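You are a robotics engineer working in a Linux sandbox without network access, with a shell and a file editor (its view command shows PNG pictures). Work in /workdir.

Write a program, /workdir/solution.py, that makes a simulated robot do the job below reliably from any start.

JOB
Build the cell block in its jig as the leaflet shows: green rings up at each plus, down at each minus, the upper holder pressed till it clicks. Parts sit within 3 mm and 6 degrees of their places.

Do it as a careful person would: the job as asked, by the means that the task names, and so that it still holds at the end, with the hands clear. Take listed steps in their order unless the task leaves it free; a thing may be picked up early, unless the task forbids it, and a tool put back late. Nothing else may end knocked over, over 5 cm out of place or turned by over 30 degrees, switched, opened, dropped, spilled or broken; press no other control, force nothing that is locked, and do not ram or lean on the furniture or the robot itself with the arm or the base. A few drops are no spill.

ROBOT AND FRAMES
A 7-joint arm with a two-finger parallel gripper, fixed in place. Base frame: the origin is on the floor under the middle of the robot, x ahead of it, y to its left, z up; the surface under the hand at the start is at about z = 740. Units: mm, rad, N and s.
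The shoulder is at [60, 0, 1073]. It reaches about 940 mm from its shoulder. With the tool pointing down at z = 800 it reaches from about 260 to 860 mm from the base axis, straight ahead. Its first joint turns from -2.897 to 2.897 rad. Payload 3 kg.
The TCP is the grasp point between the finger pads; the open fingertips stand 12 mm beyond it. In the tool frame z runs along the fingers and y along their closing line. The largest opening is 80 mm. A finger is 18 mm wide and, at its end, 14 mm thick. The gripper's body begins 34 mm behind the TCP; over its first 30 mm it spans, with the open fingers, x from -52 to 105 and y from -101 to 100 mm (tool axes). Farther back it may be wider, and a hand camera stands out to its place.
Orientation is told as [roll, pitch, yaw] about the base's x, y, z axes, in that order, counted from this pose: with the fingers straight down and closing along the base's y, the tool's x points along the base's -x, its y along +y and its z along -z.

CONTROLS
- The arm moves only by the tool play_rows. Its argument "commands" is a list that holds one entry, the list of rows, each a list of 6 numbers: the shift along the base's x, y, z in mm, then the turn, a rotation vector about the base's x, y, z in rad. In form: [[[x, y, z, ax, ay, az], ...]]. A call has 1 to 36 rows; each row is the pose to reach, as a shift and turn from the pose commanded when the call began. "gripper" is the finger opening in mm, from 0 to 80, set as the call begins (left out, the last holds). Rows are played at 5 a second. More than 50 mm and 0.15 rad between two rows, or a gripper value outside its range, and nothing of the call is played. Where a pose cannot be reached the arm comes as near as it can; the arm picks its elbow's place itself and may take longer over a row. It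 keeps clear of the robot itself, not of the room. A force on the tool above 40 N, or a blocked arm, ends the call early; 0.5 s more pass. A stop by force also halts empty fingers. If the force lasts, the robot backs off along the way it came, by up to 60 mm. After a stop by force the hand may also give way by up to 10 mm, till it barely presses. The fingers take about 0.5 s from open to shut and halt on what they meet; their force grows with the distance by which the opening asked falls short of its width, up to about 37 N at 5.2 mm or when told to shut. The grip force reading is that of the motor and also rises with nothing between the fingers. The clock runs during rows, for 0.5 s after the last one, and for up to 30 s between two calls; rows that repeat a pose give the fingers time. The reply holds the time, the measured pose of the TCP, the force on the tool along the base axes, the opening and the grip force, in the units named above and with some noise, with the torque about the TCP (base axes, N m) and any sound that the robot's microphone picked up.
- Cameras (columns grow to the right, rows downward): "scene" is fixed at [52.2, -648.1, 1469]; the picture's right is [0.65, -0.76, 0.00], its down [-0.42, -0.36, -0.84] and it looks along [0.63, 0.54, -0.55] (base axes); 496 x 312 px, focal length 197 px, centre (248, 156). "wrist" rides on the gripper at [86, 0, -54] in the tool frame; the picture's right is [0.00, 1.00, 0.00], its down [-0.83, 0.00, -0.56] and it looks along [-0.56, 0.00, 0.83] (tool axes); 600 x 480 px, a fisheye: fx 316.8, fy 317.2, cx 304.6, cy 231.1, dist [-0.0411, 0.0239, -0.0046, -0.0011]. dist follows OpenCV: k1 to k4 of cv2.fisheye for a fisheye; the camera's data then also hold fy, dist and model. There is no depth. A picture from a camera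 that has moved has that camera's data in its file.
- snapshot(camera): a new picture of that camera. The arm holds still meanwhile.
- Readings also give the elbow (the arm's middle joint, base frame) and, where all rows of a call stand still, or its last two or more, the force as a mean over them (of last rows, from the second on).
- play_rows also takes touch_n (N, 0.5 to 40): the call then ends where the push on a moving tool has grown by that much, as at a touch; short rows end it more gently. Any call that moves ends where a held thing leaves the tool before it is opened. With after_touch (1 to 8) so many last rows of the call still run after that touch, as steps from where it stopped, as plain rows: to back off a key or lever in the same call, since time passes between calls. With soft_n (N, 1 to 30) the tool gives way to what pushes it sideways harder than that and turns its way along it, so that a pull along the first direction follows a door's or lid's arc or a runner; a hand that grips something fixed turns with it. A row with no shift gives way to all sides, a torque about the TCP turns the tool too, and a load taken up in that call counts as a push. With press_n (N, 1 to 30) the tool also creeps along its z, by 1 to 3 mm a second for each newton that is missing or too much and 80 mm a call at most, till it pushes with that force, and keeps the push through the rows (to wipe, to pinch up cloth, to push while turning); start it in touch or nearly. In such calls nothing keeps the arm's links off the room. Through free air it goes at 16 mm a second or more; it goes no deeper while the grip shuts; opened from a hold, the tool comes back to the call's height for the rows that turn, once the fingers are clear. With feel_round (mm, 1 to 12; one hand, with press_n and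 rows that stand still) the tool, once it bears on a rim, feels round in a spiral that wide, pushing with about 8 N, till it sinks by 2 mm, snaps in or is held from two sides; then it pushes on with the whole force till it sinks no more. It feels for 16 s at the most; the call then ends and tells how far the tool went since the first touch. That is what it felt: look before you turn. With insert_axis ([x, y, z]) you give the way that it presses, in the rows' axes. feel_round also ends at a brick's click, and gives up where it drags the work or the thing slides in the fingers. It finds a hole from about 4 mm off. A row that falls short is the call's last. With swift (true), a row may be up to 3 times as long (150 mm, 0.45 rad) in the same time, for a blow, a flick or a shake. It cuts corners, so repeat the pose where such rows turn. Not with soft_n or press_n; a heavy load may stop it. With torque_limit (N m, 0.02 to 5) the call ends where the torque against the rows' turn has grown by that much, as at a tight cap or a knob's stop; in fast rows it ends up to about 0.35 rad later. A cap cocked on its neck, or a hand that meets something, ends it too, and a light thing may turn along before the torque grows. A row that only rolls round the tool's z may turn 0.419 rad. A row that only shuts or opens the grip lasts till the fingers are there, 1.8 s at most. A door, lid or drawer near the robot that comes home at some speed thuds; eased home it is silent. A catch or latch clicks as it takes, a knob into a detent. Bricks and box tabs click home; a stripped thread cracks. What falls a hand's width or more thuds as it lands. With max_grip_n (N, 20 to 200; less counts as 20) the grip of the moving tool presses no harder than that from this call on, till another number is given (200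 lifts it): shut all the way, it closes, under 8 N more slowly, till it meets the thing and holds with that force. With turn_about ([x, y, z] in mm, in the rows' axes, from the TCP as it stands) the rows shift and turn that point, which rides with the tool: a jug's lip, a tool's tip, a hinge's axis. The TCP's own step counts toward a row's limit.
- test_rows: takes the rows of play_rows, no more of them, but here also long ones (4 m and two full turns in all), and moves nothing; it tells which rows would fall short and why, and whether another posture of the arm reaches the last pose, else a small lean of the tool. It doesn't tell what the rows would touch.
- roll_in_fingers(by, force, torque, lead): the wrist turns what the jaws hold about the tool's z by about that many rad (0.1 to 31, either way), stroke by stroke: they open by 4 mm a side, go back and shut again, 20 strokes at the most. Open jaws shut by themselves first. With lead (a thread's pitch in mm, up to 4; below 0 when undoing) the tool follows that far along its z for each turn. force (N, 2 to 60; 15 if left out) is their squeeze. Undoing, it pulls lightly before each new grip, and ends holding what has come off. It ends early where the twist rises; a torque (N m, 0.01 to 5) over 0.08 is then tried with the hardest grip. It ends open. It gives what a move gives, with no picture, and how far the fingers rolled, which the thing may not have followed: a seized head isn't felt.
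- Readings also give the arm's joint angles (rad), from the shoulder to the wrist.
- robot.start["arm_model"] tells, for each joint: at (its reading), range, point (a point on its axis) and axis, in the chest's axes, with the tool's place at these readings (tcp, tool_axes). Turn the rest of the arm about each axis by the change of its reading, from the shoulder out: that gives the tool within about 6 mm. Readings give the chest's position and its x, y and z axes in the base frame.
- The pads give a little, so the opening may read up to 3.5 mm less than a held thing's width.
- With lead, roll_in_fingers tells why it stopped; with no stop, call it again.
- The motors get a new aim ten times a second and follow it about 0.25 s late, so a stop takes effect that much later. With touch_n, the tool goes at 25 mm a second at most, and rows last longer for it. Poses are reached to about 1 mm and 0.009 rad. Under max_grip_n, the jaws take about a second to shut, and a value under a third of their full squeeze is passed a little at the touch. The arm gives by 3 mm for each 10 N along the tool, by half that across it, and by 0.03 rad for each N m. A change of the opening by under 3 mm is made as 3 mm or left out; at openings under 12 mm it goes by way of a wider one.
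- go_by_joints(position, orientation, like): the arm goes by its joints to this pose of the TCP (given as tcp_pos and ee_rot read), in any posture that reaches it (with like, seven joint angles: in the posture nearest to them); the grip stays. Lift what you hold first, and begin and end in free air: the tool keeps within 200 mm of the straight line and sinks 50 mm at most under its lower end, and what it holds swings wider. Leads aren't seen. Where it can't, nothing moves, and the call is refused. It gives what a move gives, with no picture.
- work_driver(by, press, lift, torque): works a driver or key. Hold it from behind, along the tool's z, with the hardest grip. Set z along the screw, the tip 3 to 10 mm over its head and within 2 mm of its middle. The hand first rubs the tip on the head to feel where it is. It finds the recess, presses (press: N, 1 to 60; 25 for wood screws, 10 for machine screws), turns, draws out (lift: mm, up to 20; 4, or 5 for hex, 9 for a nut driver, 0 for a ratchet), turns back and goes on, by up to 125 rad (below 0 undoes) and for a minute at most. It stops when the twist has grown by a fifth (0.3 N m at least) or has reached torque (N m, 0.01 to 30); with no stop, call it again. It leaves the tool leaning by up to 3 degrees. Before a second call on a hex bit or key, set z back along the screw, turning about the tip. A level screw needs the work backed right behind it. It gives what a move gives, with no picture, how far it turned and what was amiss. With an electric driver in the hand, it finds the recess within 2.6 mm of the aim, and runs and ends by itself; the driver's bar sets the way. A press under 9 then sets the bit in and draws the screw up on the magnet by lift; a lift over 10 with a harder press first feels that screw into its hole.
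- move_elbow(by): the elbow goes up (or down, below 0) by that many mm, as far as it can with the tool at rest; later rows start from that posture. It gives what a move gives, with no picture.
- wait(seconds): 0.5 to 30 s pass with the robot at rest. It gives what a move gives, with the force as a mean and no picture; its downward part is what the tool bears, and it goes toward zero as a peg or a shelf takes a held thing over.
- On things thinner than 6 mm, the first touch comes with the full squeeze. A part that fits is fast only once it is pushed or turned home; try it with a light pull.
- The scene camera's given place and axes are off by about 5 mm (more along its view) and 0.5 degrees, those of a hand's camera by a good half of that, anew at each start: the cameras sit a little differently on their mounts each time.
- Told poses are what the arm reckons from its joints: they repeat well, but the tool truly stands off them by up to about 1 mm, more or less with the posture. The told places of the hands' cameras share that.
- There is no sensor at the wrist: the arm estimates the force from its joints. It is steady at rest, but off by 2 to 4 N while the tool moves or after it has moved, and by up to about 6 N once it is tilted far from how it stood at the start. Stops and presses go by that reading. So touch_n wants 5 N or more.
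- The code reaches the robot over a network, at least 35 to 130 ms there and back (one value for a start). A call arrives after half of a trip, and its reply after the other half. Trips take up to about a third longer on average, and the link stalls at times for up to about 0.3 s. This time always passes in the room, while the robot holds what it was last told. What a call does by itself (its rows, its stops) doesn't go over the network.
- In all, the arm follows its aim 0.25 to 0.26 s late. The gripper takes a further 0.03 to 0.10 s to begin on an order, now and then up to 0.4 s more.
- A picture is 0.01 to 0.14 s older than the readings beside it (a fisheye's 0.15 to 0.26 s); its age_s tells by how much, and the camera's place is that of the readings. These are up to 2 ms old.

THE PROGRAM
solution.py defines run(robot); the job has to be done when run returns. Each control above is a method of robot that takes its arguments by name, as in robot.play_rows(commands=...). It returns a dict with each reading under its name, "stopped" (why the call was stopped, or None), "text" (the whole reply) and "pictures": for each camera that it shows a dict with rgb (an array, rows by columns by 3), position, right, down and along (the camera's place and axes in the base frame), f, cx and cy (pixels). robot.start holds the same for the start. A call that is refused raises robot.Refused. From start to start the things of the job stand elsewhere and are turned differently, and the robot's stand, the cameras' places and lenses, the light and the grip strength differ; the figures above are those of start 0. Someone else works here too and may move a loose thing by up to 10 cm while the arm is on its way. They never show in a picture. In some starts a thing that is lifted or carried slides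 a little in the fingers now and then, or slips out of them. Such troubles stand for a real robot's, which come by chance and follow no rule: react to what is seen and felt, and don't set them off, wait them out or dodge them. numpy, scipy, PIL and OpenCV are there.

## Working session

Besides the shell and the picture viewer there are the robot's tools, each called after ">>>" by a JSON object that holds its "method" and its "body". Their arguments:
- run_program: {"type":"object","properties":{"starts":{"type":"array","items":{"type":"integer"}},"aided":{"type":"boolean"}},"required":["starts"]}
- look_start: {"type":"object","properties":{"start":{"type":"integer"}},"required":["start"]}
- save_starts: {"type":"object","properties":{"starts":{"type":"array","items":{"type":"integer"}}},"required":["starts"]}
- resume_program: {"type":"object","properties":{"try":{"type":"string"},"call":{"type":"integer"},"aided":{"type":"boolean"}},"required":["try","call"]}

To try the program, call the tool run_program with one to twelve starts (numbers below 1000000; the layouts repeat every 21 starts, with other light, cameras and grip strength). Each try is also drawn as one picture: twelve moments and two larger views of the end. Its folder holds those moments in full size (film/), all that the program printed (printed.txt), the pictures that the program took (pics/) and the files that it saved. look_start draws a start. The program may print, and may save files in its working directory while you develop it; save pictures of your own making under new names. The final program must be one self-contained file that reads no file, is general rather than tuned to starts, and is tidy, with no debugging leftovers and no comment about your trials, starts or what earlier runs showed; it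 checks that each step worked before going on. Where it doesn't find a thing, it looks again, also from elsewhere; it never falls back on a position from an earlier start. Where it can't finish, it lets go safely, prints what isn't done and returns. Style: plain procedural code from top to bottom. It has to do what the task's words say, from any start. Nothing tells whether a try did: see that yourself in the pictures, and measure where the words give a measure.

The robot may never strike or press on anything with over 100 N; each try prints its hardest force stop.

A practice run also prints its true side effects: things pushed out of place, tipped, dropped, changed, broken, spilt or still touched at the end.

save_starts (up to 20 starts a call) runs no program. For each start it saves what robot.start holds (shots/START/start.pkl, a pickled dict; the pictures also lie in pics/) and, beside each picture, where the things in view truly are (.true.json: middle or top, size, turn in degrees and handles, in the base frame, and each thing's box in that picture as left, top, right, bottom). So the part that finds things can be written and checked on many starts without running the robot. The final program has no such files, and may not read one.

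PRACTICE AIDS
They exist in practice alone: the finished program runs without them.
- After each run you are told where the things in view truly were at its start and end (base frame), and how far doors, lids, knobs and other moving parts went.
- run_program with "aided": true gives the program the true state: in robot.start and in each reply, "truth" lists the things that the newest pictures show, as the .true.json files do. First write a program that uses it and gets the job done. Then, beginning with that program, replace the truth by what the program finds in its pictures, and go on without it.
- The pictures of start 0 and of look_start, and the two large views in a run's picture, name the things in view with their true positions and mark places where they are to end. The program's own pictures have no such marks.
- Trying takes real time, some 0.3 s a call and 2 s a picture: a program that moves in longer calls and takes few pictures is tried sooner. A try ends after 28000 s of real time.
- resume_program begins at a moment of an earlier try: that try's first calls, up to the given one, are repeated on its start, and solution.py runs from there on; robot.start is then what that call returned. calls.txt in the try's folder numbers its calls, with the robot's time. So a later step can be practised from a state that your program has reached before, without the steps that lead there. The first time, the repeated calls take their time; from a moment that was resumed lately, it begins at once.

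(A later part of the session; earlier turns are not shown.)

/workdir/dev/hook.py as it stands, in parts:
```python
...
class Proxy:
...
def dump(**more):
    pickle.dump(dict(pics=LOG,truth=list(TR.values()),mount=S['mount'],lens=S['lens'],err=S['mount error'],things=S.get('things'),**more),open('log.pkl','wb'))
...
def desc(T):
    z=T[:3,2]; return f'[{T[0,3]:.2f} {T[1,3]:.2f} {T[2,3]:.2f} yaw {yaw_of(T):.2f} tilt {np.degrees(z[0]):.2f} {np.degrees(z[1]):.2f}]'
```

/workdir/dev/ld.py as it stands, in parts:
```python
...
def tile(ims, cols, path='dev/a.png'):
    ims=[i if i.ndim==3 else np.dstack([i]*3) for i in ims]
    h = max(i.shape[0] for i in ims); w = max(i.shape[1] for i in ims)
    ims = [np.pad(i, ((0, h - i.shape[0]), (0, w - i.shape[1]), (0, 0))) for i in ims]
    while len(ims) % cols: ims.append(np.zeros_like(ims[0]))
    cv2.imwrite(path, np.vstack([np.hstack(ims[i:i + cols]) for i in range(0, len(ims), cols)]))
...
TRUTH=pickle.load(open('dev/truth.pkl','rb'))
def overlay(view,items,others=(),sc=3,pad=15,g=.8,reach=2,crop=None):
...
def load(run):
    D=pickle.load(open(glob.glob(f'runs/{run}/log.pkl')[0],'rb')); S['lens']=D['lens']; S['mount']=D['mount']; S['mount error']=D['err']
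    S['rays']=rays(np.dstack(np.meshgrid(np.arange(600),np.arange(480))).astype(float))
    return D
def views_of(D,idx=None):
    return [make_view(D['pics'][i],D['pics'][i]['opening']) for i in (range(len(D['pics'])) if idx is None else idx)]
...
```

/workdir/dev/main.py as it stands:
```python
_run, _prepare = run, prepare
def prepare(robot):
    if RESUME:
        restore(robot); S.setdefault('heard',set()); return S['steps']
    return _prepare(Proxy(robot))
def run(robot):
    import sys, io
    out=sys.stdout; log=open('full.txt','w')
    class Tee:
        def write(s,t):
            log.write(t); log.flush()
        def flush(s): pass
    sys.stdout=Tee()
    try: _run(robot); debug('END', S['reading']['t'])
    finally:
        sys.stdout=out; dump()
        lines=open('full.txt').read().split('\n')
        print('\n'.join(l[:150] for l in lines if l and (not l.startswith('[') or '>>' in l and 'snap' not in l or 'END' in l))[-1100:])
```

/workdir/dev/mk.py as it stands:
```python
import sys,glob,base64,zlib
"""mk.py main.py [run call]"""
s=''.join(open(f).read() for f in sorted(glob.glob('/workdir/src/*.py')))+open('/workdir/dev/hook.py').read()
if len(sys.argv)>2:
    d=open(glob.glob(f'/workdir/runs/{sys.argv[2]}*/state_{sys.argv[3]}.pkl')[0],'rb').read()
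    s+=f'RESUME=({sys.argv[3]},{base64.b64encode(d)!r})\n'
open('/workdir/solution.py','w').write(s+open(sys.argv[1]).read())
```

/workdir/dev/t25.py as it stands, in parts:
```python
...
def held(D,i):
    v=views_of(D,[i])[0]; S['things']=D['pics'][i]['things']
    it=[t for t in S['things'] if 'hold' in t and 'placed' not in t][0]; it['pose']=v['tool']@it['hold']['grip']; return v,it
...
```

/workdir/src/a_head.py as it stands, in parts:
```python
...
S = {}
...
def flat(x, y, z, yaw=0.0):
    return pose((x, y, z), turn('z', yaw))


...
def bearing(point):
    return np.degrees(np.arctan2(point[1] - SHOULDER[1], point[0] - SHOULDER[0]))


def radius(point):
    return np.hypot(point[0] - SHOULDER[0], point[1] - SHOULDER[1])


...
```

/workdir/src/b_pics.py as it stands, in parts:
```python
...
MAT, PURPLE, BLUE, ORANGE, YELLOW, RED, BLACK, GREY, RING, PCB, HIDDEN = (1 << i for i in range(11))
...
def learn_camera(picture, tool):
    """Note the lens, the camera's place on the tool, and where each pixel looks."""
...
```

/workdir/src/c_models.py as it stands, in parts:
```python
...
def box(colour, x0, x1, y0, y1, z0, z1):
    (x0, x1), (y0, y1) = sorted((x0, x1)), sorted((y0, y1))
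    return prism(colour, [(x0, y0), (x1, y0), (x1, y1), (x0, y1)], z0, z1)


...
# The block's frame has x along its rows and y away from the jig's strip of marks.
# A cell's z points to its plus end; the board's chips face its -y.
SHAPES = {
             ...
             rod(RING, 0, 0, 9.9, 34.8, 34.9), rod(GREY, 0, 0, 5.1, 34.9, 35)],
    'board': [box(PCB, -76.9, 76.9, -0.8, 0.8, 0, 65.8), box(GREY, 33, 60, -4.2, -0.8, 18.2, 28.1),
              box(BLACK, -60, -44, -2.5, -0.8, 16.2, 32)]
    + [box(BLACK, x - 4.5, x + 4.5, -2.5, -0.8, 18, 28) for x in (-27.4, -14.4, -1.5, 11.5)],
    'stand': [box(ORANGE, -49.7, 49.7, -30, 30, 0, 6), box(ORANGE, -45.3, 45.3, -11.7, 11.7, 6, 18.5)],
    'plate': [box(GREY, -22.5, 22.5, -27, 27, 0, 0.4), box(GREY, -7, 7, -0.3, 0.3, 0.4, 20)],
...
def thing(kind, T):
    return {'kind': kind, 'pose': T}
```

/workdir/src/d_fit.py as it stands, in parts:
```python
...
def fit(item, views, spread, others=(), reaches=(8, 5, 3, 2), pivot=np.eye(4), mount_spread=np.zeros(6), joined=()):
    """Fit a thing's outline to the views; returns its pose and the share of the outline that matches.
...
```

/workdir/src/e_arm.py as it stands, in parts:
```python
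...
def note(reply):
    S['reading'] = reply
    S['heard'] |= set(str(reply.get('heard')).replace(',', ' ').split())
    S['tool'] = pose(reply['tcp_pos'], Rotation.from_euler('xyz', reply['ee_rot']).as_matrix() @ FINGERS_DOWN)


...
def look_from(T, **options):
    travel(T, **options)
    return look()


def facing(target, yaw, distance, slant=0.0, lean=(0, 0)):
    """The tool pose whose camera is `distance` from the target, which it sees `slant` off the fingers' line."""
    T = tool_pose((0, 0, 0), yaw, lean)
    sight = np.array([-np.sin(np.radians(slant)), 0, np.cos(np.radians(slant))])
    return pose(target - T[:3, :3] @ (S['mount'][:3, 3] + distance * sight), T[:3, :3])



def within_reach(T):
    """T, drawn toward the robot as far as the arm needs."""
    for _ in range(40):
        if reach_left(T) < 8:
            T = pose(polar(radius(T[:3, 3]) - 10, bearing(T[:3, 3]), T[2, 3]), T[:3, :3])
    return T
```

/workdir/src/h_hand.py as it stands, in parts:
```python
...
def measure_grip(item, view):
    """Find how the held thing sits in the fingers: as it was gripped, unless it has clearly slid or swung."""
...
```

View /workdir/start0/pics/000_scene.png

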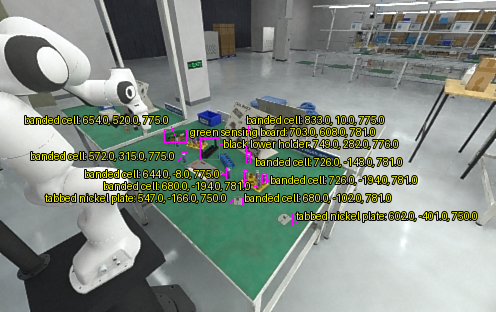

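```bash
cd /workdir && ls shots | head -30; ls dev/*.png; cat shots/0/pics/*wrist*.true.json | head -c 1500; echo; cat > dev/t31.py <<'E'
exec(open('/workdir/dev/ld.py').read())
ims=[]
for run in ('018_start0','018_start2','018_start17','018_start15'):
    D=load(run)
    L=[l for l in open(f'runs/{run}/full.txt') if 'board' in l or 'grip' in l]
    print(run,len(D['pics']))
E
python dev/t31.py; for s in 0 2 17 15; do echo == $s; awk '/STEP board/{f=1} f' runs/018_start$s/full.txt | cut -c1-190 | head -48; done
```

```text
0
1
10
11
12
13
14
15
16
17
18
19
2
3
4
5
6
7
8
9
dev/a.png
dev/b.png
dev/m0.png
dev/m1.png
{"time_s": 0.0, "things": [{"name": "black lower holder", "centre": [749.0, 282.0, 776.0], "size": [166.0, 60.0, 73.0], "yaw": 16.0, "tilt": 0, "foot_top_z": [740.0, 813.0], "box": [257, 305, 313, 390]}, {"name": "green sensing board", "centre": [703.0, 608.0, 781.0], "size": [154.0, 7.0, 66.0], "yaw": -15.0, "tilt": 0, "foot_top_z": [748.0, 814.0], "box": [455, 282, 502, 351]}, {"name": "banded cell", "centre": [726.0, -148.0, 781.0], "size": [21.0, 21.0, 70.0], "yaw": 20.0, "tilt": 0, "foot_top_z": [746.0, 816.0], "box": [66, 318, 90, 344]}, {"name": "banded cell", "centre": [644.0, -8.0, 775.0], "size": [21.0, 21.0, 70.0], "yaw": 143.0, "tilt": 0, "foot_top_z": [740.0, 810.0], "box": [102, 282, 133, 323]}, {"name": "banded cell", "centre": [726.0, -194.0, 781.0], "size": [21.0, 21.0, 70.0], "yaw": 114.0, "tilt": 180, "foot_top_z": [746.0, 816.0], "box": [51, 310, 76, 341]}, {"name": "banded cell", "centre": [680.0, -194.0, 781.0], "size": [21.0, 21.0, 70.0], "yaw": 67.0, "tilt": 180, "foot_top_z": [746.0, 816.0], "box": [41, 294, 66, 326]}, {"name": "banded cell", "centre": [833.0, 10.0, 775.0], "size": [21.0, 21.0, 70.0], "yaw": -86.0, "tilt": 0, "foot_top_z":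 [740.0, 810.0]}, {"name": "banded cell", "centre": [572.0, 315.0, 775.0], "size": [21.0, 21.0, 70.0], "yaw": -113.0, "tilt": 0, "foot_top_z": [740.0, 810.0], "box": [298, 255, 313, 301]}, {"name": "banded cell", "centre": [680.0, -102.0, 781.0], "size": [21.0, 21.0, 70.0], "yaw": -121.0, "tilt": 180, "foot_top_z": [
018_start0 131
018_start2 118
018_start17 130
018_start15 94
== 0
[314 p65] STEP board
[318 p67] locate board [ 0.57  1.06 -0.14] 0.93
[318 p67] chips -0.8112384784674602
[318 p67] locate board [-0.08 -0.19  0.46] 0.89
[318 p67] draw in [703.53 609.59 747.04] [  9.97   6.41 -36.44] [ 0.  0. 25.] [-20.    -0.    70.08]
[320 p68] locate stand [-0.69 -0.76  0.06] 0.67
[322 p69] locate stand [ 3.76 -0.59 -1.51] 0.6
[327 p69] pick board [-0.06  0.18 -0.46 -0.07  0.11 -0.1 ] width 0.9 36.1
board: no board was found
[364 p85] CHECKPOINT stock
[364 p85] STEP board
[368 p87] locate board [ 0.78 -1.92  1.91] 0.66
[368 p87] chips -0.7823963362778981
[368 p87] locate board [-0.16 -1.6  -1.24] 0.62
[368 p87] PART board [701.34 587.3  748.73] [182.12   1.11 -29.98] [-20.   -0.   69.5]
[370 p88] locate stand [-0.12  0.19 -0.29] 0.92
[372 p89] locate stand [ 0.25 -0.06  0.04] 0.93
[376 p89] pick board [ 0.1   0.27 -0.14  0.26 -0.11 -0.  ] width 0.9 36.7
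[379 p90] grip [ -0.05  -0.89   1.36   0.61 -13.26   0.41] [0.44, 0.6, 0.41, 0.4, 0.46, 0.4, 0.51, 0.44, 0.52, 0.28, 0.44]
[379 p90] base [-0.13  0.26  0.1   0.06  0.07  0.11] 0.75
[383 p90] settled [ 0.1   0.11  0.38 -0.02  0.18 -0.17] [4.1, 0.2, 1.1]
[384 p90] down [ 15.29   0.38 -18.13   0.15  -0.04  -0.04] [3.0, 1.0, 1.8]
[385 p91] grip [0.04 0.24 0.04 0.13 0.06 0.06] [0.49, 0.35, 0.33, 0.36, 0.34, 0.3, 0.39, 0.31, 0.41, 0.26, 0.33]
[387 p92] grip [-0.09 -0.38 -0.24 -0.2  -0.1   0.14] [0.41, 0.32, 0.31, 0.28, 0.27, 0.28, 0.33, 0.26, 0.22, 0.31, 0.21]
[387 p92] base [ 0.35  0.04  0.11 -0.02  0.01 -0.04] 0.8
[393 p92] settled [-0.   -0.38 -0.01 -0.03  0.07 -0.12] [2.8, -1.3, 0.3]
[394 p92] down [ 10.78  -0.63 -12.51   0.18   0.24  -0.04] [3.8, 0.8, 4.0]
[395 p93] grip [ 0.11 -0.08  0.14 -0.08  0.14  0.09] [0.44, 0.38, 0.22, 0.31, 0.3, 0.3, 0.26, 0.24, 0.26, 0.26, 0.24]
[397 p94] grip [-0.03 -0.29 -0.08 -0.15 -0.03 -0.03] [0.41, 0.34, 0.27, 0.3, 0.28, 0.28, 0.28, 0.29, 0.3, 0.32, 0.18]
[397 p94] base [-0.03 -0.02  0.1   0.01  0.03  0.02] 0.82
[403 p94] settled [ 0.15 -0.01 -0.17 -0.09  0.09  0.01] [1.3, 1.3, 2.2]
[404 p94] down [ 0.24 -0.72 -4.83  0.06  0.6  -0.17] [2.0, -2.1, 4.2]
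[405 p95] grip [ 0.13  0.74  0.31  0.45  0.19 -0.97] [0.41, 0.36, 0.29, 0.27, 0.32, 0.31, 0.39, 0.31, 0.34, 0.29, 0.29]
[409 p96] placed [ 1.06 -7.5   0.96] [-0.21 -0.02  0.86] 0.64
[411 p97] placed [ 0.75 -9.35  7.29] [-0.38 -0.02  0.88] 0.29
[413 p98] placed [0.26 2.19 3.57] [-0.68 -0.13  0.98] 0.24
board: the board does not sit in its place
[431 p106] CHECKPOINT stock
[431 p106] STEP board
board: no board was found
[449 p114] CHECKPOINT stock
[449 p114] STEP board
board: no board was found
[467 p122] CHECKPOINT stock
[467 p122] STEP board
board: no board was found
[485 p130] CHECKPOINT stock
Stopped: gave up on the board. Not done: board; upper holder; nickel plate 1; nickel plate 2; nickel plate 3
== 2
[288 p65] STEP board
[292 p67] locate board [ 1.11  0.08 -0.78] 0.92
[292 p67] chips 0.8511438024229934
[292 p67] locate board [ 0.04  0.12 -0.07] 0.92
[292 p67] draw in [704.19 635.28 747.59] [  4.8    4.18 -49.82] [ 0.  0. 25.] [-72.    -0.    71.17]
[294 p68] locate stand [ 1.83 -1.94 -1.63] 0.96
[296 p69] locate stand [-0.79  0.41  0.03] 0.81
[299 p69] pick board [ 0.1   0.07  0.54 -0.07 -0.06 -0.06] width 0.7 31.7
board: no board was found
[336 p85] CHECKPOINT stock
[336 p85] STEP board
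board: no board was found
[354 p93] CHECKPOINT stock
[354 p93] STEP board
board: no board was found
[372 p101] CHECKPOINT stock
[372 p101] STEP board
board: no board was found
[390 p109] CHECKPOINT stock
[390 p109] STEP board
board: no board was found
[408 p117] CHECKPOINT stock
Stopped: gave up on the board. Not done: board; upper holder; nickel plate 1; nickel plate 2; nickel plate 3
[410 p117] END 828.0
== 17
[296 p65] STEP board
[300 p67] locate board [ 0.22  0.74 -0.21] 0.85
[300 p67] chips 0.7324988967261652
[300 p67] locate board [0.02 0.05 0.04] 0.86
[300 p67] draw in [665.06 610.11 746.16] [180.88   0.57 -37.  ] [ 0.  0. 18.] [-0.    0.   70.08]
[302 p68] locate stand [-0.93 -0.46  0.36] 0.96
[304 p69] locate stand [ 0.25  0.12 -0.26] 0.97
[310 p69] pick board [ 0.17 -0.12  0.17  0.24  0.07  0.21] width 0.8 43.7
board: no board was found
[347 p85] CHECKPOINT stock
[347 p85] STEP board
[351 p87] locate board [ 0.1   0.76 -0.2 ] 0.71
[351 p87] chips 0.6413092879838337
[351 p87] locate board [0.02 0.32 0.07] 0.77
[351 p87] PART board [640.81 586.39 745.49] [179.86  -0.04 -14.  ] [ 0.   -0.   68.17]
[353 p88] locate stand [-0.87 -0.19  1.01] 0.99
[355 p89] locate stand [ 0.59 -0.07 -0.21] 0.98
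[358 p89] pick board [ 0.16 -0.55  0.15  0.36 -0.03  0.07] width 0.8 43.5
[361 p90] grip [  8.73  -0.39  -5.68  -0.51 -16.49  -0.04] [0.46, 0.46, 0.4, 0.38, 0.33, 0.3, 0.42, 0.5, 0.48, 0.29, 0.28]
[361 p90] base [-0.37 -0.34  0.71 -0.09 -0.01  0.1 ] 0.81
[367 p90] settled [-0.21 -0.22  0.73  0.13 -0.11 -0.18] [2.1, 2.8, 0.7]
[368 p90] down [ 11.69   1.23 -27.51   0.36   0.87  -0.25] [1.5, 2.8, 0.4]
[369 p91] grip [-5.59  1.08 17.64 -0.86 10.66 -0.86] [0.41, 0.4, 0.38, 0.37, 0.41, 0.45, 0.5, 0.38, 0.43, 0.38, 0.23]
[371 p92] grip [-2.66  0.29  7.85  0.05 -2.69  0.12] [0.4, 0.43, 0.43, 0.42, 0.43, 0.4, 0.4, 0.38, 0.39, 0.31, 0.43]
[371 p92] base [ 0.09  0.16  0.29 -0.05 -0.09 -0.05] 0.76
[377 p92] settled [ 0.3  -0.28  0.08  0.    0.03 -0.22] [1.3, 2.1, 0.0]
[378 p92] down [ 0.46  0.48 -5.48  0.28  0.72 -0.32] [1.2, 3.3, 0.5]
[379 p93] grip [-8.37  0.09  7.33  0.14 21.94 -0.18] [0.51, 0.49, 0.52, 0.36, 0.48, 0.43, 0.65, 0.44, 0.51, 0.62, 0.46]
[381 p94] grip [  6.48   0.08  -4.93  -0.06 -17.46   0.21] [0.51, 0.42, 0.34, 0.44, 0.4, 0.37, 0.38, 0.57, 0.4, 0.38, 0.34]
[381 p94] base [ 0.15  0.02  0.25 -0.06 -0.01  0.03] 0.78
[387 p94] settled [ 0.13  0.3  -0.12  0.13 -0.4  -0.43] [2.1, 1.9, -1.0]
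[388 p94] down [  2.48   0.12 -10.19   0.26   0.29  -0.31] [1.3, 2.2, 0.2]
[389 p95] grip [-4.54 -0.45 -0.84 -0.23 19.58 -0.22] [0.58, 0.59, 0.48, 0.59, 0.53, 0.53, 0.39, 0.55, 0.41, 0.45, 0.65]
[391 p96] grip [-0.07  0.08 -0.02  0.09 -0.02 -0.08] [0.57, 0.54, 0.45, 0.47, 0.47, 0.46, 0.51, 0.39, 0.51, 0.46, 0.49]
[391 p96] base [ 0.04  0.01  0.52 -0.02 -0.07  0.04] 0.77
[397 p96] settled [ 0.44 -0.06 -0.56  0.04 -0.05 -0.15] [1.5, 1.2, -0.1]
[398 p96] down [ -1.82   0.87 -28.01   0.26   0.3   -0.37] [0.8, 2.1, -1.2]
[399 p97] grip [ 1.85  0.38 -4.27  0.37  5.94 -0.21] [0.57, 0.59, 0.54, 0.56, 0.52, 0.5, 0.57, 0.37, 0.61, 0.53, 0.51]
board: the board would not go in
[421 p105] CHECKPOINT stock
[421 p105] STEP board
board: no board was found
[439 p113] CHECKPOINT stock
[439 p113] STEP board
board: no board was found
[457 p121] CHECKPOINT stock
[457 p121] STEP board
board: no board was found
== 15
[301 p65] STEP board
[305 p67] locate board [ 0.76 -0.29  0.18] 0.91
[305 p67] chips 0.6250116534396946
[305 p67] locate board [ 0.04 -0.01  0.09] 0.92
[305 p67] PART board [851.93  21.77 746.53] [103.95  -0.    -0.  ] [-0. -0. 67.]
[307 p68] locate stand [-0.51 -0.18  0.93] 0.86
[309 p69] locate stand [ 0.09 -0.13 -0.26] 0.92
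[313 p69] pick board [ 0.14 -0.23 -0.52  0.02  0.1  -0.16] width 0.7 37.3
[316 p70] grip [ 0.45 -0.4   3.64 -0.74  1.12 -0.3 ] [0.72, 0.74, 0.53, 0.61, 0.61, 0.6, 0.64, 0.7, 0.64, 0.62, 0.5]
[316 p70] base [ 0.61 -0.18  0.72  0.06 -0.06  0.04] 0.78
[319 p70] settled [ 0.03 -0.07 -0.21 -0.08  0.17  0.14] [-1.4, 1.4, -0.8]
[320 p70] down [ 0.19 -0.21  0.79 -0.08  0.17  0.03] [-0.5, 1.1, -1.4]
[321 p71] grip [-0.1   0.21 -0.05  0.29 -0.01 -0.16] [0.62, 0.58, 0.53, 0.56, 0.39, 0.47, 0.46, 0.55, 0.5, 0.52, 0.15]
[325 p72] placed [-1.89 -0.87  2.58] [ 0.    0.   -0.15] 0.82
[325 p72] CHECKPOINT 
[325 p72] STEP upper holder
[327 p73] base [-0.28 -0.22  0.59  0.08 -0.04 -0.04] 0.73
[327 p73] nearer upper holder [ 549.73 -430.5   740.11] [41.87  0.    0.  ] [0. 0. 0.] [619.94   8.08 740.  ]
[329 p74] locate upper holder [ 0.26 -0.79  0.45] 0.86
[331 p75] locate upper holder [-0.11  0.01 -0.47] 0.8
[337 p75] pick upper holder [-0.43  0.11  0.55 -0.19  0.19 -0.31] width 59.8 36.9
[340 p76] grip [-0.22 -0.49  0.18  0.14  0.85  0.1 ] [0.89, 0.83, 0.77, 0.77, 0.77, 0.1, -0.12, 0.77, 0.77, 0.77, 0.77]
[342 p76] set down [ 0.02  0.13 -0.27  0.06  0.05 -0.13] [-2.2, -0.1, 3.9]
[344 p76] PART upper holder [619.94   8.08 740.  ] [30.  0.  0.] [ 0.   0.  14.5]
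[346 p77] locate upper holder [-0.11  0.13  0.86] 0.94
[348 p78] locate upper holder [ 0.26  0.4  -0.68] 0.88
[352 p78] pick upper holder [ 0.23  0.03 -0.42 -0.02 -0.19  0.02] width 59.6 36.6
[355 p79] grip [-0.28 -0.52  0.77  0.1   0.21 -0.13] [0.95, 0.89, 0.83, 0.83, 0.81, 0.81, 0.83, 0.83, 0.81, 0.83, 0.8]
[355 p79] base [-0.14  0.45  0.45  0.    0.   -0.  ] 0.75
[361 p79] settled [ 0.61 -0.21  0.03  0.23 -0.17 -0.42] [-1.6, 0.5, -1.2]
[362 p79] down [ 0.01 -0.62 -4.06  0.51 -0.28 -0.42] [-2.7, 1.5, -0.1]
[366 p80] resting [0.88 0.14 4.78] 0.97
[369 p80] press 3 [1.49 0.01 5.4 ] [-2.1, 1.0, 5.8]
[370 p80] press 1 [1.49 0.01 5.4 ] [-1.3, 0.7, 8.4]
[371 p80] press -1 [1.29 0.01 5.3 ] [0.8, 1.7, 12.1]
[372 p80] press -3 [1.19 0.21 4.9 ] [2.3, 1.1, 15.1]
[373 p80] >> None {'heard': 'snap'} 
[373 p80] press -5 [0.79 0.41 0.8 ] [3.6, 3.0, 11.5]
[376 p81] placed [ 0.14  0.21 -0.03] [-0.02  0.18  0.42] 0.92
[376 p81] CHECKPOINT 
[376 p81] STEP nickel plate 1
[376 p81] PART plate [ 221.34 -695.58  739.74] [-33.22   0.     0.  ] [ 0.  0. 15.]
[378 p82] locate plate [-0.22  0.    0.67] 0.94
[380 p83] locate plate [0.07 0.09 0.11] 0.91
[384 p83] pick plate [-0.02 -0.03 -0.69 -0.07  0.25  0.05] width 0.9 37.0
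[387 p84] grip [ 0.42 -1.    0.65 -0.12 -0.02 -0.07] [1.0, 0.94, 0.88, 0.88, 0.88, -0.12, -0.12, 0.88, 0.88, 0.88, 0.88]
[387 p84] base [-0.    0.1   0.11 -0.   -0.12  0.01] 1.0
[392 p84] settled [ 0.17 -0.02 -0.25  0.25 -0.21 -0.07] [-0.8, 1.6, -0.2]
```

```bash
cd /workdir && cat > dev/t31.py <<'E'
exec(open('/workdir/dev/ld.py').read())
print(type(TRUTH), list(TRUTH)[:3])
for s in sorted(TRUTH):
    for t in TRUTH[s]:
        if 'board' in t['name']: print(s,t['centre'],t['size'],t['yaw'],t['tilt'],round(radius(t['centre'])),round(bearing(t['centre'])))
print({t['name'] for s in TRUTH for t in TRUTH[s]})
E
python dev/t31.py; cat runs/018_start15/printed.txt | tail -30
```

```text
<class 'dict'> [0, 1, 2]
0 [703.0, 608.0, 781.0] [154.0, 7.0, 66.0] -15.0 0 885 43
1 [556.0, 574.0, 781.0] [154.0, 7.0, 66.0] 15.0 0 759 49
2 [705.0, 633.0, 781.0] [154.0, 7.0, 66.0] -20.0 0 904 44
3 [599.0, 552.0, 781.0] [154.0, 7.0, 66.0] 5.0 0 772 46
4 [639.0, 625.0, 781.0] [154.0, 7.0, 66.0] -21.0 0 852 47
5 [620.0, 609.0, 781.0] [154.0, 7.0, 66.0] 28.0 0 827 47
6 [620.0, 547.0, 781.0] [154.0, 7.0, 66.0] -18.0 0 783 44
7 [548.0, 566.0, 781.0] [154.0, 7.0, 66.0] -42.0 0 747 49
8 [655.0, 566.0, 781.0] [154.0, 7.0, 66.0] -21.0 0 821 44
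9 [739.0, 525.0, 781.0] [154.0, 7.0, 66.0] 21.0 0 858 38
10 [699.0, 540.0, 781.0] [154.0, 7.0, 66.0] -1.0 0 837 40
11 [749.0, 577.0, 781.0] [154.0, 7.0, 66.0] 1.0 0 899 40
12 [671.0, 534.0, 781.0] [154.0, 7.0, 66.0] -30.0 0 811 41
13 [582.0, 568.0, 781.0] [154.0, 7.0, 66.0] -15.0 0 771 47
14 [701.0, 580.0, 781.0] [154.0, 7.0, 66.0] 8.0 0 864 42
15 [852.0, 22.0, 781.0] [154.0, 7.0, 66.0] -76.0 0 792 2
16 [719.0, 525.0, 781.0] [154.0, 7.0, 66.0] 3.0 0 843 39
17 [666.0, 610.0, 781.0] [154.0, 7.0, 66.0] -17.0 0 860 45
18 [670.0, 610.0, 781.0] [154.0, 7.0, 66.0] 8.0 0 863 45
19 [708.0, 545.0, 781.0] [154.0, 7.0, 66.0] -13.0 0 847 40
{'black lower holder', 'tabbed nickel plate', 'green sensing board', 'banded cell'}
The cell block is built.
[448 p93] END 804.2
```

```bash
cd /workdir && cat > dev/m_b2.py <<'E'
def run(robot):
    S.update(robot=Proxy(robot), held=None, heard=set(), things=[])
    note(robot.start); S['aim']=S['tool']
    learn_camera(robot.start['pictures']['wrist'], S['tool'])
    m=np.array([548,566,775.])
    for yaw in (48,228):
        look_from(within_reach(facing(m,yaw,170,35)))
        look_from(within_reach(facing(m,yaw-25,170,40)))
    dump()
E
python dev/mk.py dev/m_b2.py
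```

```text
(no output)
```

>>> {"method": "run_program", "body": {"starts": [7]}}

```text
start 7: the program ran to its end; ended at 24 s after 9 calls; force stops 0; side effects: none; picture: runs/019_start7/film.png
truly, at the start (base frame, mm): black lower holder middle [754.0, 214.0, 776.0], turned 0.0 degrees; green sensing board middle [548.0, 566.0, 781.0], turned -42.0 degrees; banded cell middle [769.0, -170.0, 781.0], turned 22.0 degrees; banded cell middle [535.0, -74.0, 775.0], turned -135.0 degrees; banded cell middle [770.0, -216.0, 781.0], turned 116.0 degrees; banded cell middle [725.0, -218.0, 781.0], turned 69.0 degrees; banded cell middle [767.0, -124.0, 781.0], turned -72.0 degrees; banded cell middle [464.0, 183.0, 775.0], turned 55.0 degrees; banded cell middle [721.0, -126.0, 781.0], turned -119.0 degrees; banded cell middle [795.0, 349.0, 781.0], turned -171.0 degrees; banded cell middle [797.0, 395.0, 781.0], turned 95.0 degrees; banded cell middle [669.0, 405.0, 775.0], turned 166.0 degrees; banded cell middle [751.0, 397.0, 781.0], turned 48.0 degrees; banded cell middle [799.0, 441.0, 781.0], turned 1.0 degrees; tabbed nickel plate middle [610.0, -102.0, 750.0], turned 126.0 degrees; tabbed nickel plate middle [743.0, -308.0, 750.0], turned 62.0 degrees
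truly, at the end (base frame, mm): black lower holder middle [754.0, 214.0, 776.0], turned 0.0 degrees; green sensing board middle [548.0, 566.0, 781.0], turned -42.0 degrees; banded cell middle [769.0, -170.0, 781.0], turned 22.0 degrees; banded cell middle [535.0, -74.0, 775.0], turned -135.0 degrees; banded cell middle [770.0, -216.0, 781.0], turned 116.0 degrees; banded cell middle [725.0, -218.0, 781.0], turned 69.0 degrees; banded cell middle [767.0, -124.0, 781.0], turned -72.0 degrees; banded cell middle [464.0, 183.0, 775.0], turned 55.0 degrees; banded cell middle [721.0, -126.0, 781.0], turned -119.0 degrees; banded cell middle [795.0, 349.0, 781.0], turned -171.0 degrees; banded cell middle [797.0, 395.0, 781.0], turned 95.0 degrees; banded cell middle [669.0, 405.0, 775.0], turned 166.0 degrees; banded cell middle [751.0, 397.0, 781.0], turned 48.0 degrees; tabbed nickel plate middle [610.0, -102.0, 750.0], turned 126.0 degrees; tabbed nickel plate middle [743.0, -308.0, 750.0], turned 62.0 degrees; tabbed nickel plate middle [524.0, -324.0, 750.0], turned 147.0 degrees
```

```bash
cd /workdir && cat > dev/t31.py <<'E'
exec(open('/workdir/dev/ld.py').read())
D=load('019_start7')
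tile([cv2.resize(p['rgb'][90:400,80:520,::-1],None,fx=1.8,fy=1.8,interpolation=cv2.INTER_CUBIC) for p in D['pics']],2)
E
python dev/t31.py
```

```text
(no output)
```

View /workdir/dev/a.png

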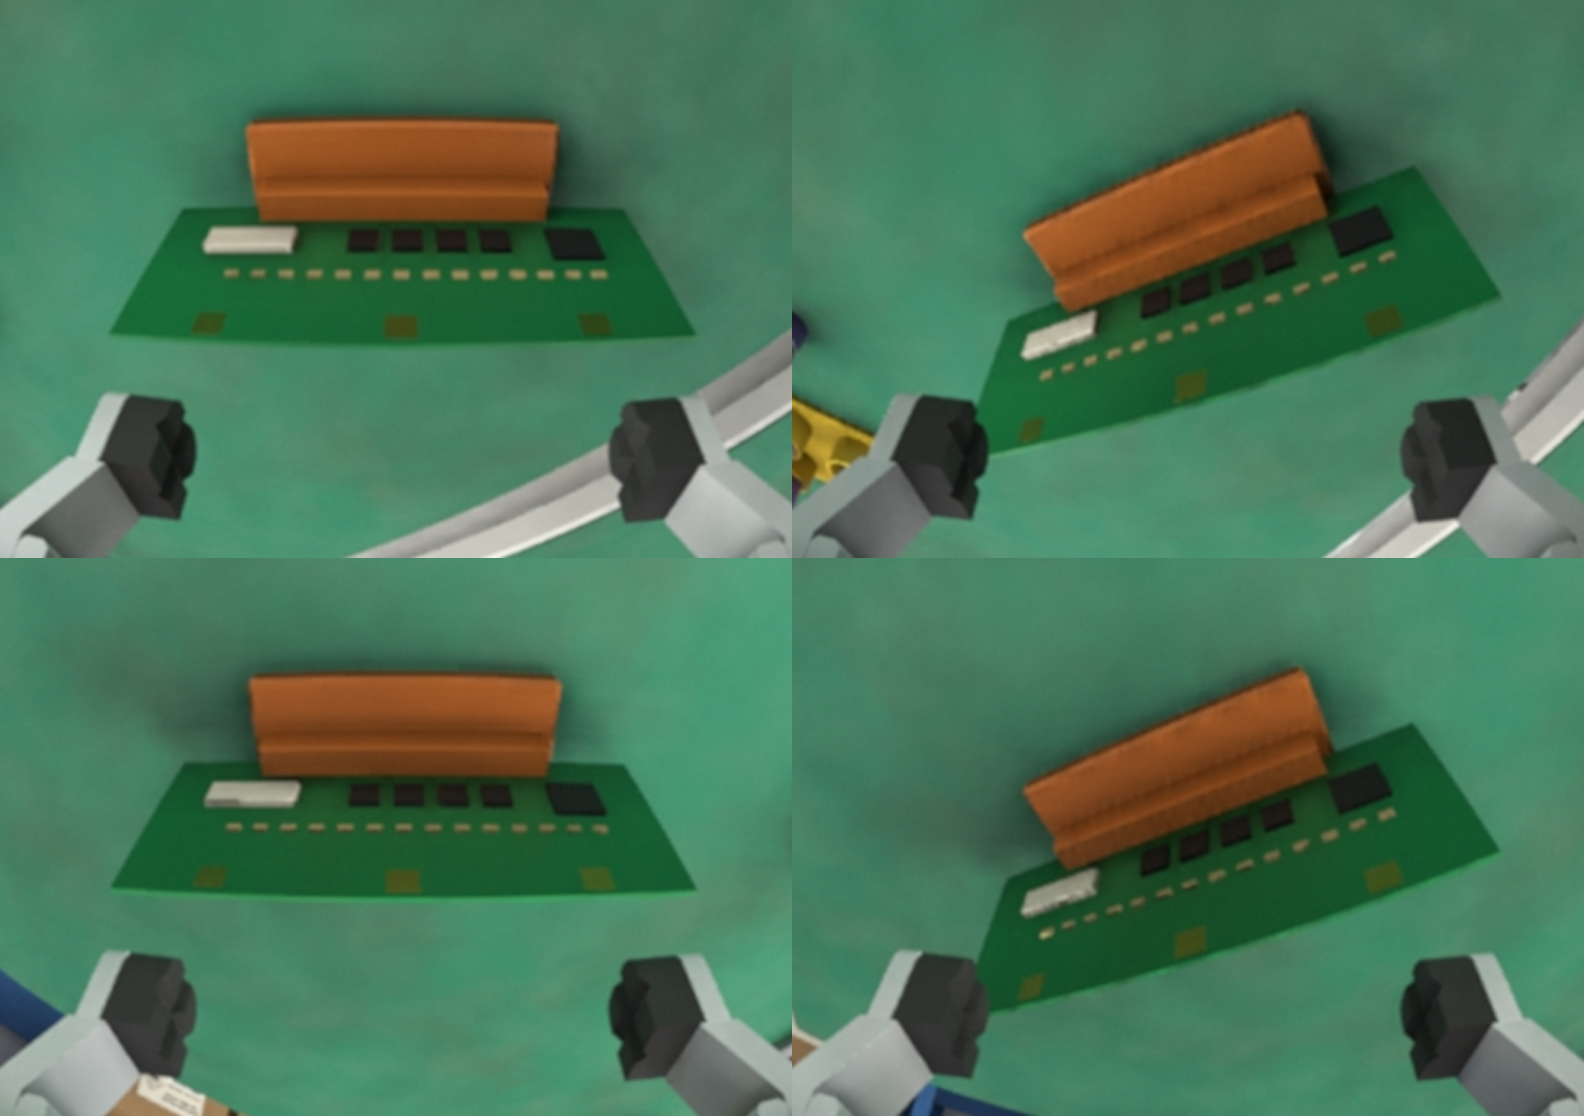

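```bash
cd /workdir && cat > dev/t31.py <<'E'
exec(open('/workdir/dev/t25.py').read().split("if __name__")[0])
ims=[]
for run,idx in (('018_start15',(70,71)),('018_start0',(90,91,95)),('018_start17',(90,91,92))):
    D=load(run)
    for i in idx:
        v=views_of(D,[i])[0]
        ims.append(cv2.resize(np.clip(v['rgb'][0:480,255:355,::-1],0,255).astype(np.uint8),None,fx=2,fy=2,interpolation=cv2.INTER_CUBIC))
tile(ims,8)
E
python dev/t31.py
```

```text
(no output)
```

View /workdir/dev/a.png

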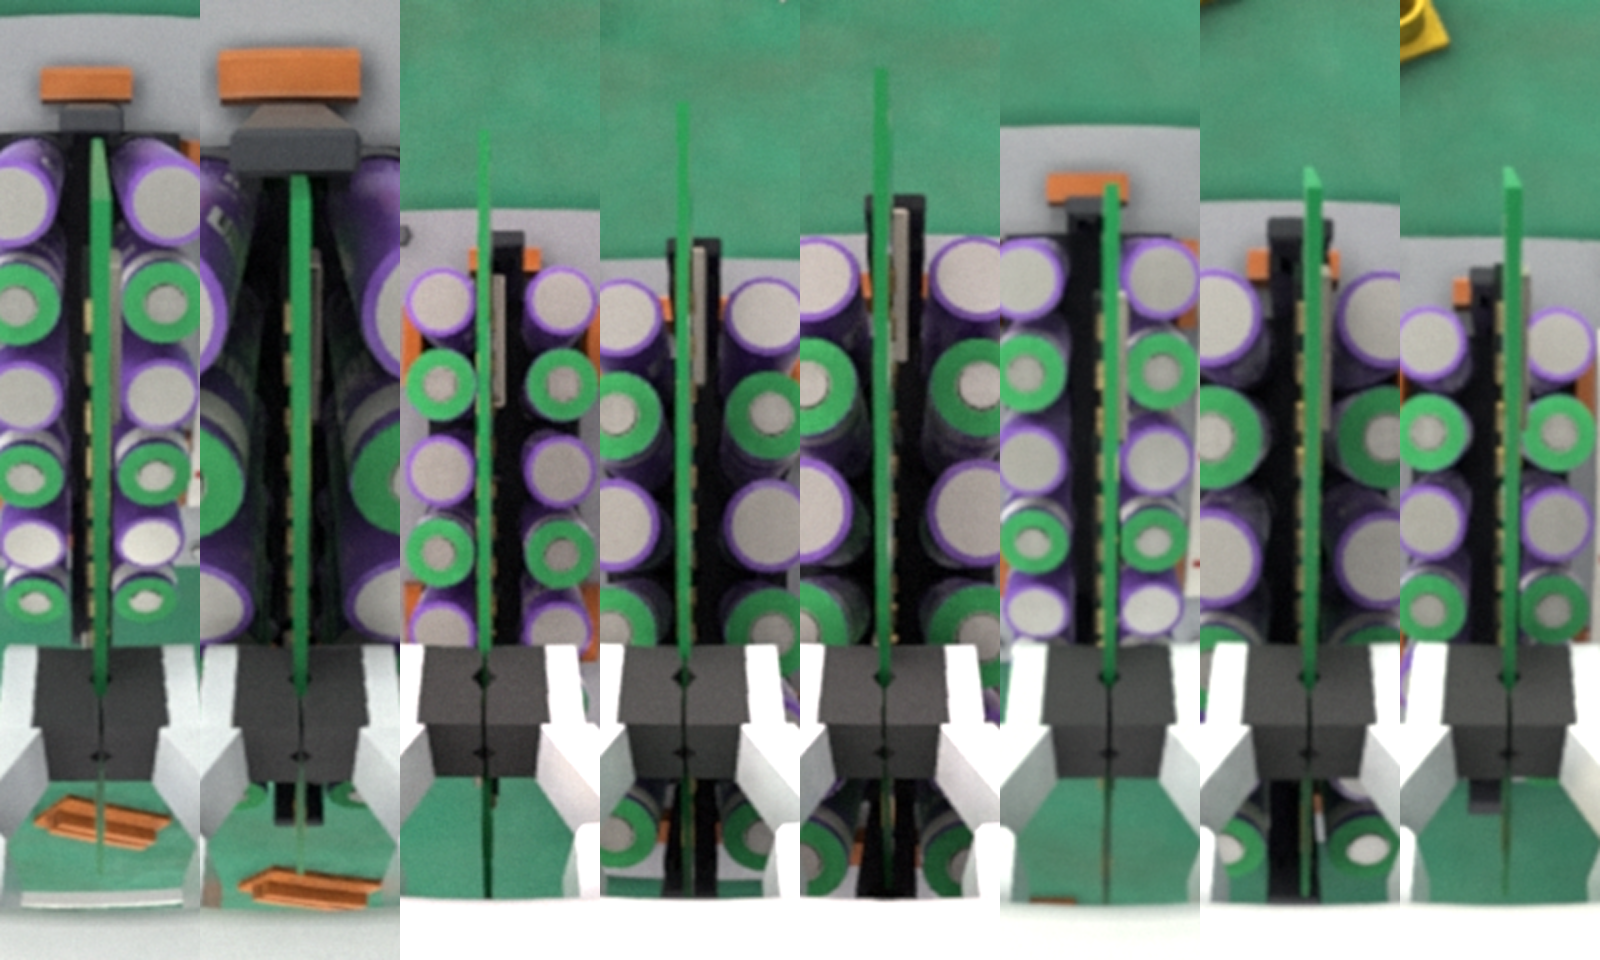

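```bash
cd /workdir && python - <<'E'
import re
p='src/c_models.py'; s=open(p).read()
a=s.index("    'board': [box(PCB"); b=s.index("    'stand':")
s=s[:a]+"""    'board': [box(PCB, -76.9, 76.9, -0.8, 0.8, 0, 65.8)]
    + [box(GREY, s * 33, s * 60, s * -3.5, s * -0.8, 18.2, 28.1) for s in BOTH]
    + [box(BLACK, s * -60, s * -44, s * -2.3, s * -0.8, 16.2, 32) for s in BOTH]
    + [box(BLACK, s * (x - 4.5), s * (x + 4.5), s * -2.3, s * -0.8, 18, 28)
       for s in BOTH for x in (-27.4, -14.4, -1.5, 11.5)],
"""+s[b:]
s=s.replace("# A cell's z points to its plus end; the board's chips face its -y.","# A cell's z points to its plus end.")
open(p,'w').write(s)
E
cat > dev/t31.py <<'E'
exec(open('/workdir/dev/t25.py').read().split("if __name__")[0])
D=load('019_start7'); V=views_of(D); S['things']=[]
b=thing('board',flat(548,566,747.5,-42))
for vs in (V[:2],V[2:]):
    b['pose'],sh=fit(b,vs,[8,8,3,3,1,4]); print(desc(b['pose']),sh)
    b['pose'],sh=fit(b,vs,[8,8,3,3,1,4]); print(desc(b['pose']),sh)
tile([overlay(v,[b],sc=3) for v in V[2:]],1)
for run,idx in (('018_start15',(70,)),('018_start0',(90,)),('018_start17',(90,))):
    D=load(run)
    for i in idx:
        v,it=held(D,i); measure_grip(it,v)
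E
python dev/t31.py
```

```text
[544.68 563.40 747.82 yaw -42.94 tilt -0.66 0.75] 0.6045197740112994
[544.66 563.36 747.90 yaw -43.00 tilt -0.76 0.80] 0.6045197740112994
[541.34 565.58 742.53 yaw -45.47 tilt 3.89 0.89] 0.21875
[552.83 568.74 749.10 yaw -43.58 tilt 1.87 -0.30] 0.6101694915254238
grip [ 1.8  -0.45 -2.71 -1.07 -0.14 -0.43] [0.69, 0.71, 0.76, 0.73, 0.65, 0.72, 0.71, 0.72, 0.73, 0.66, 0.52]
grip [  2.27  -0.8   -6.     0.04 -19.11  -0.16] [0.42, 0.3, 0.29, 0.32, 0.45, 0.39, 0.41, 0.5, 0.45, 0.32, 0.19]
grip [ 0.68  0.15  4.15 -1.34  2.77 -0.77] [0.46, 0.53, 0.58, 0.58, 0.42, 0.52, 0.57, 0.38, 0.55, 0.3, 0.66]
```

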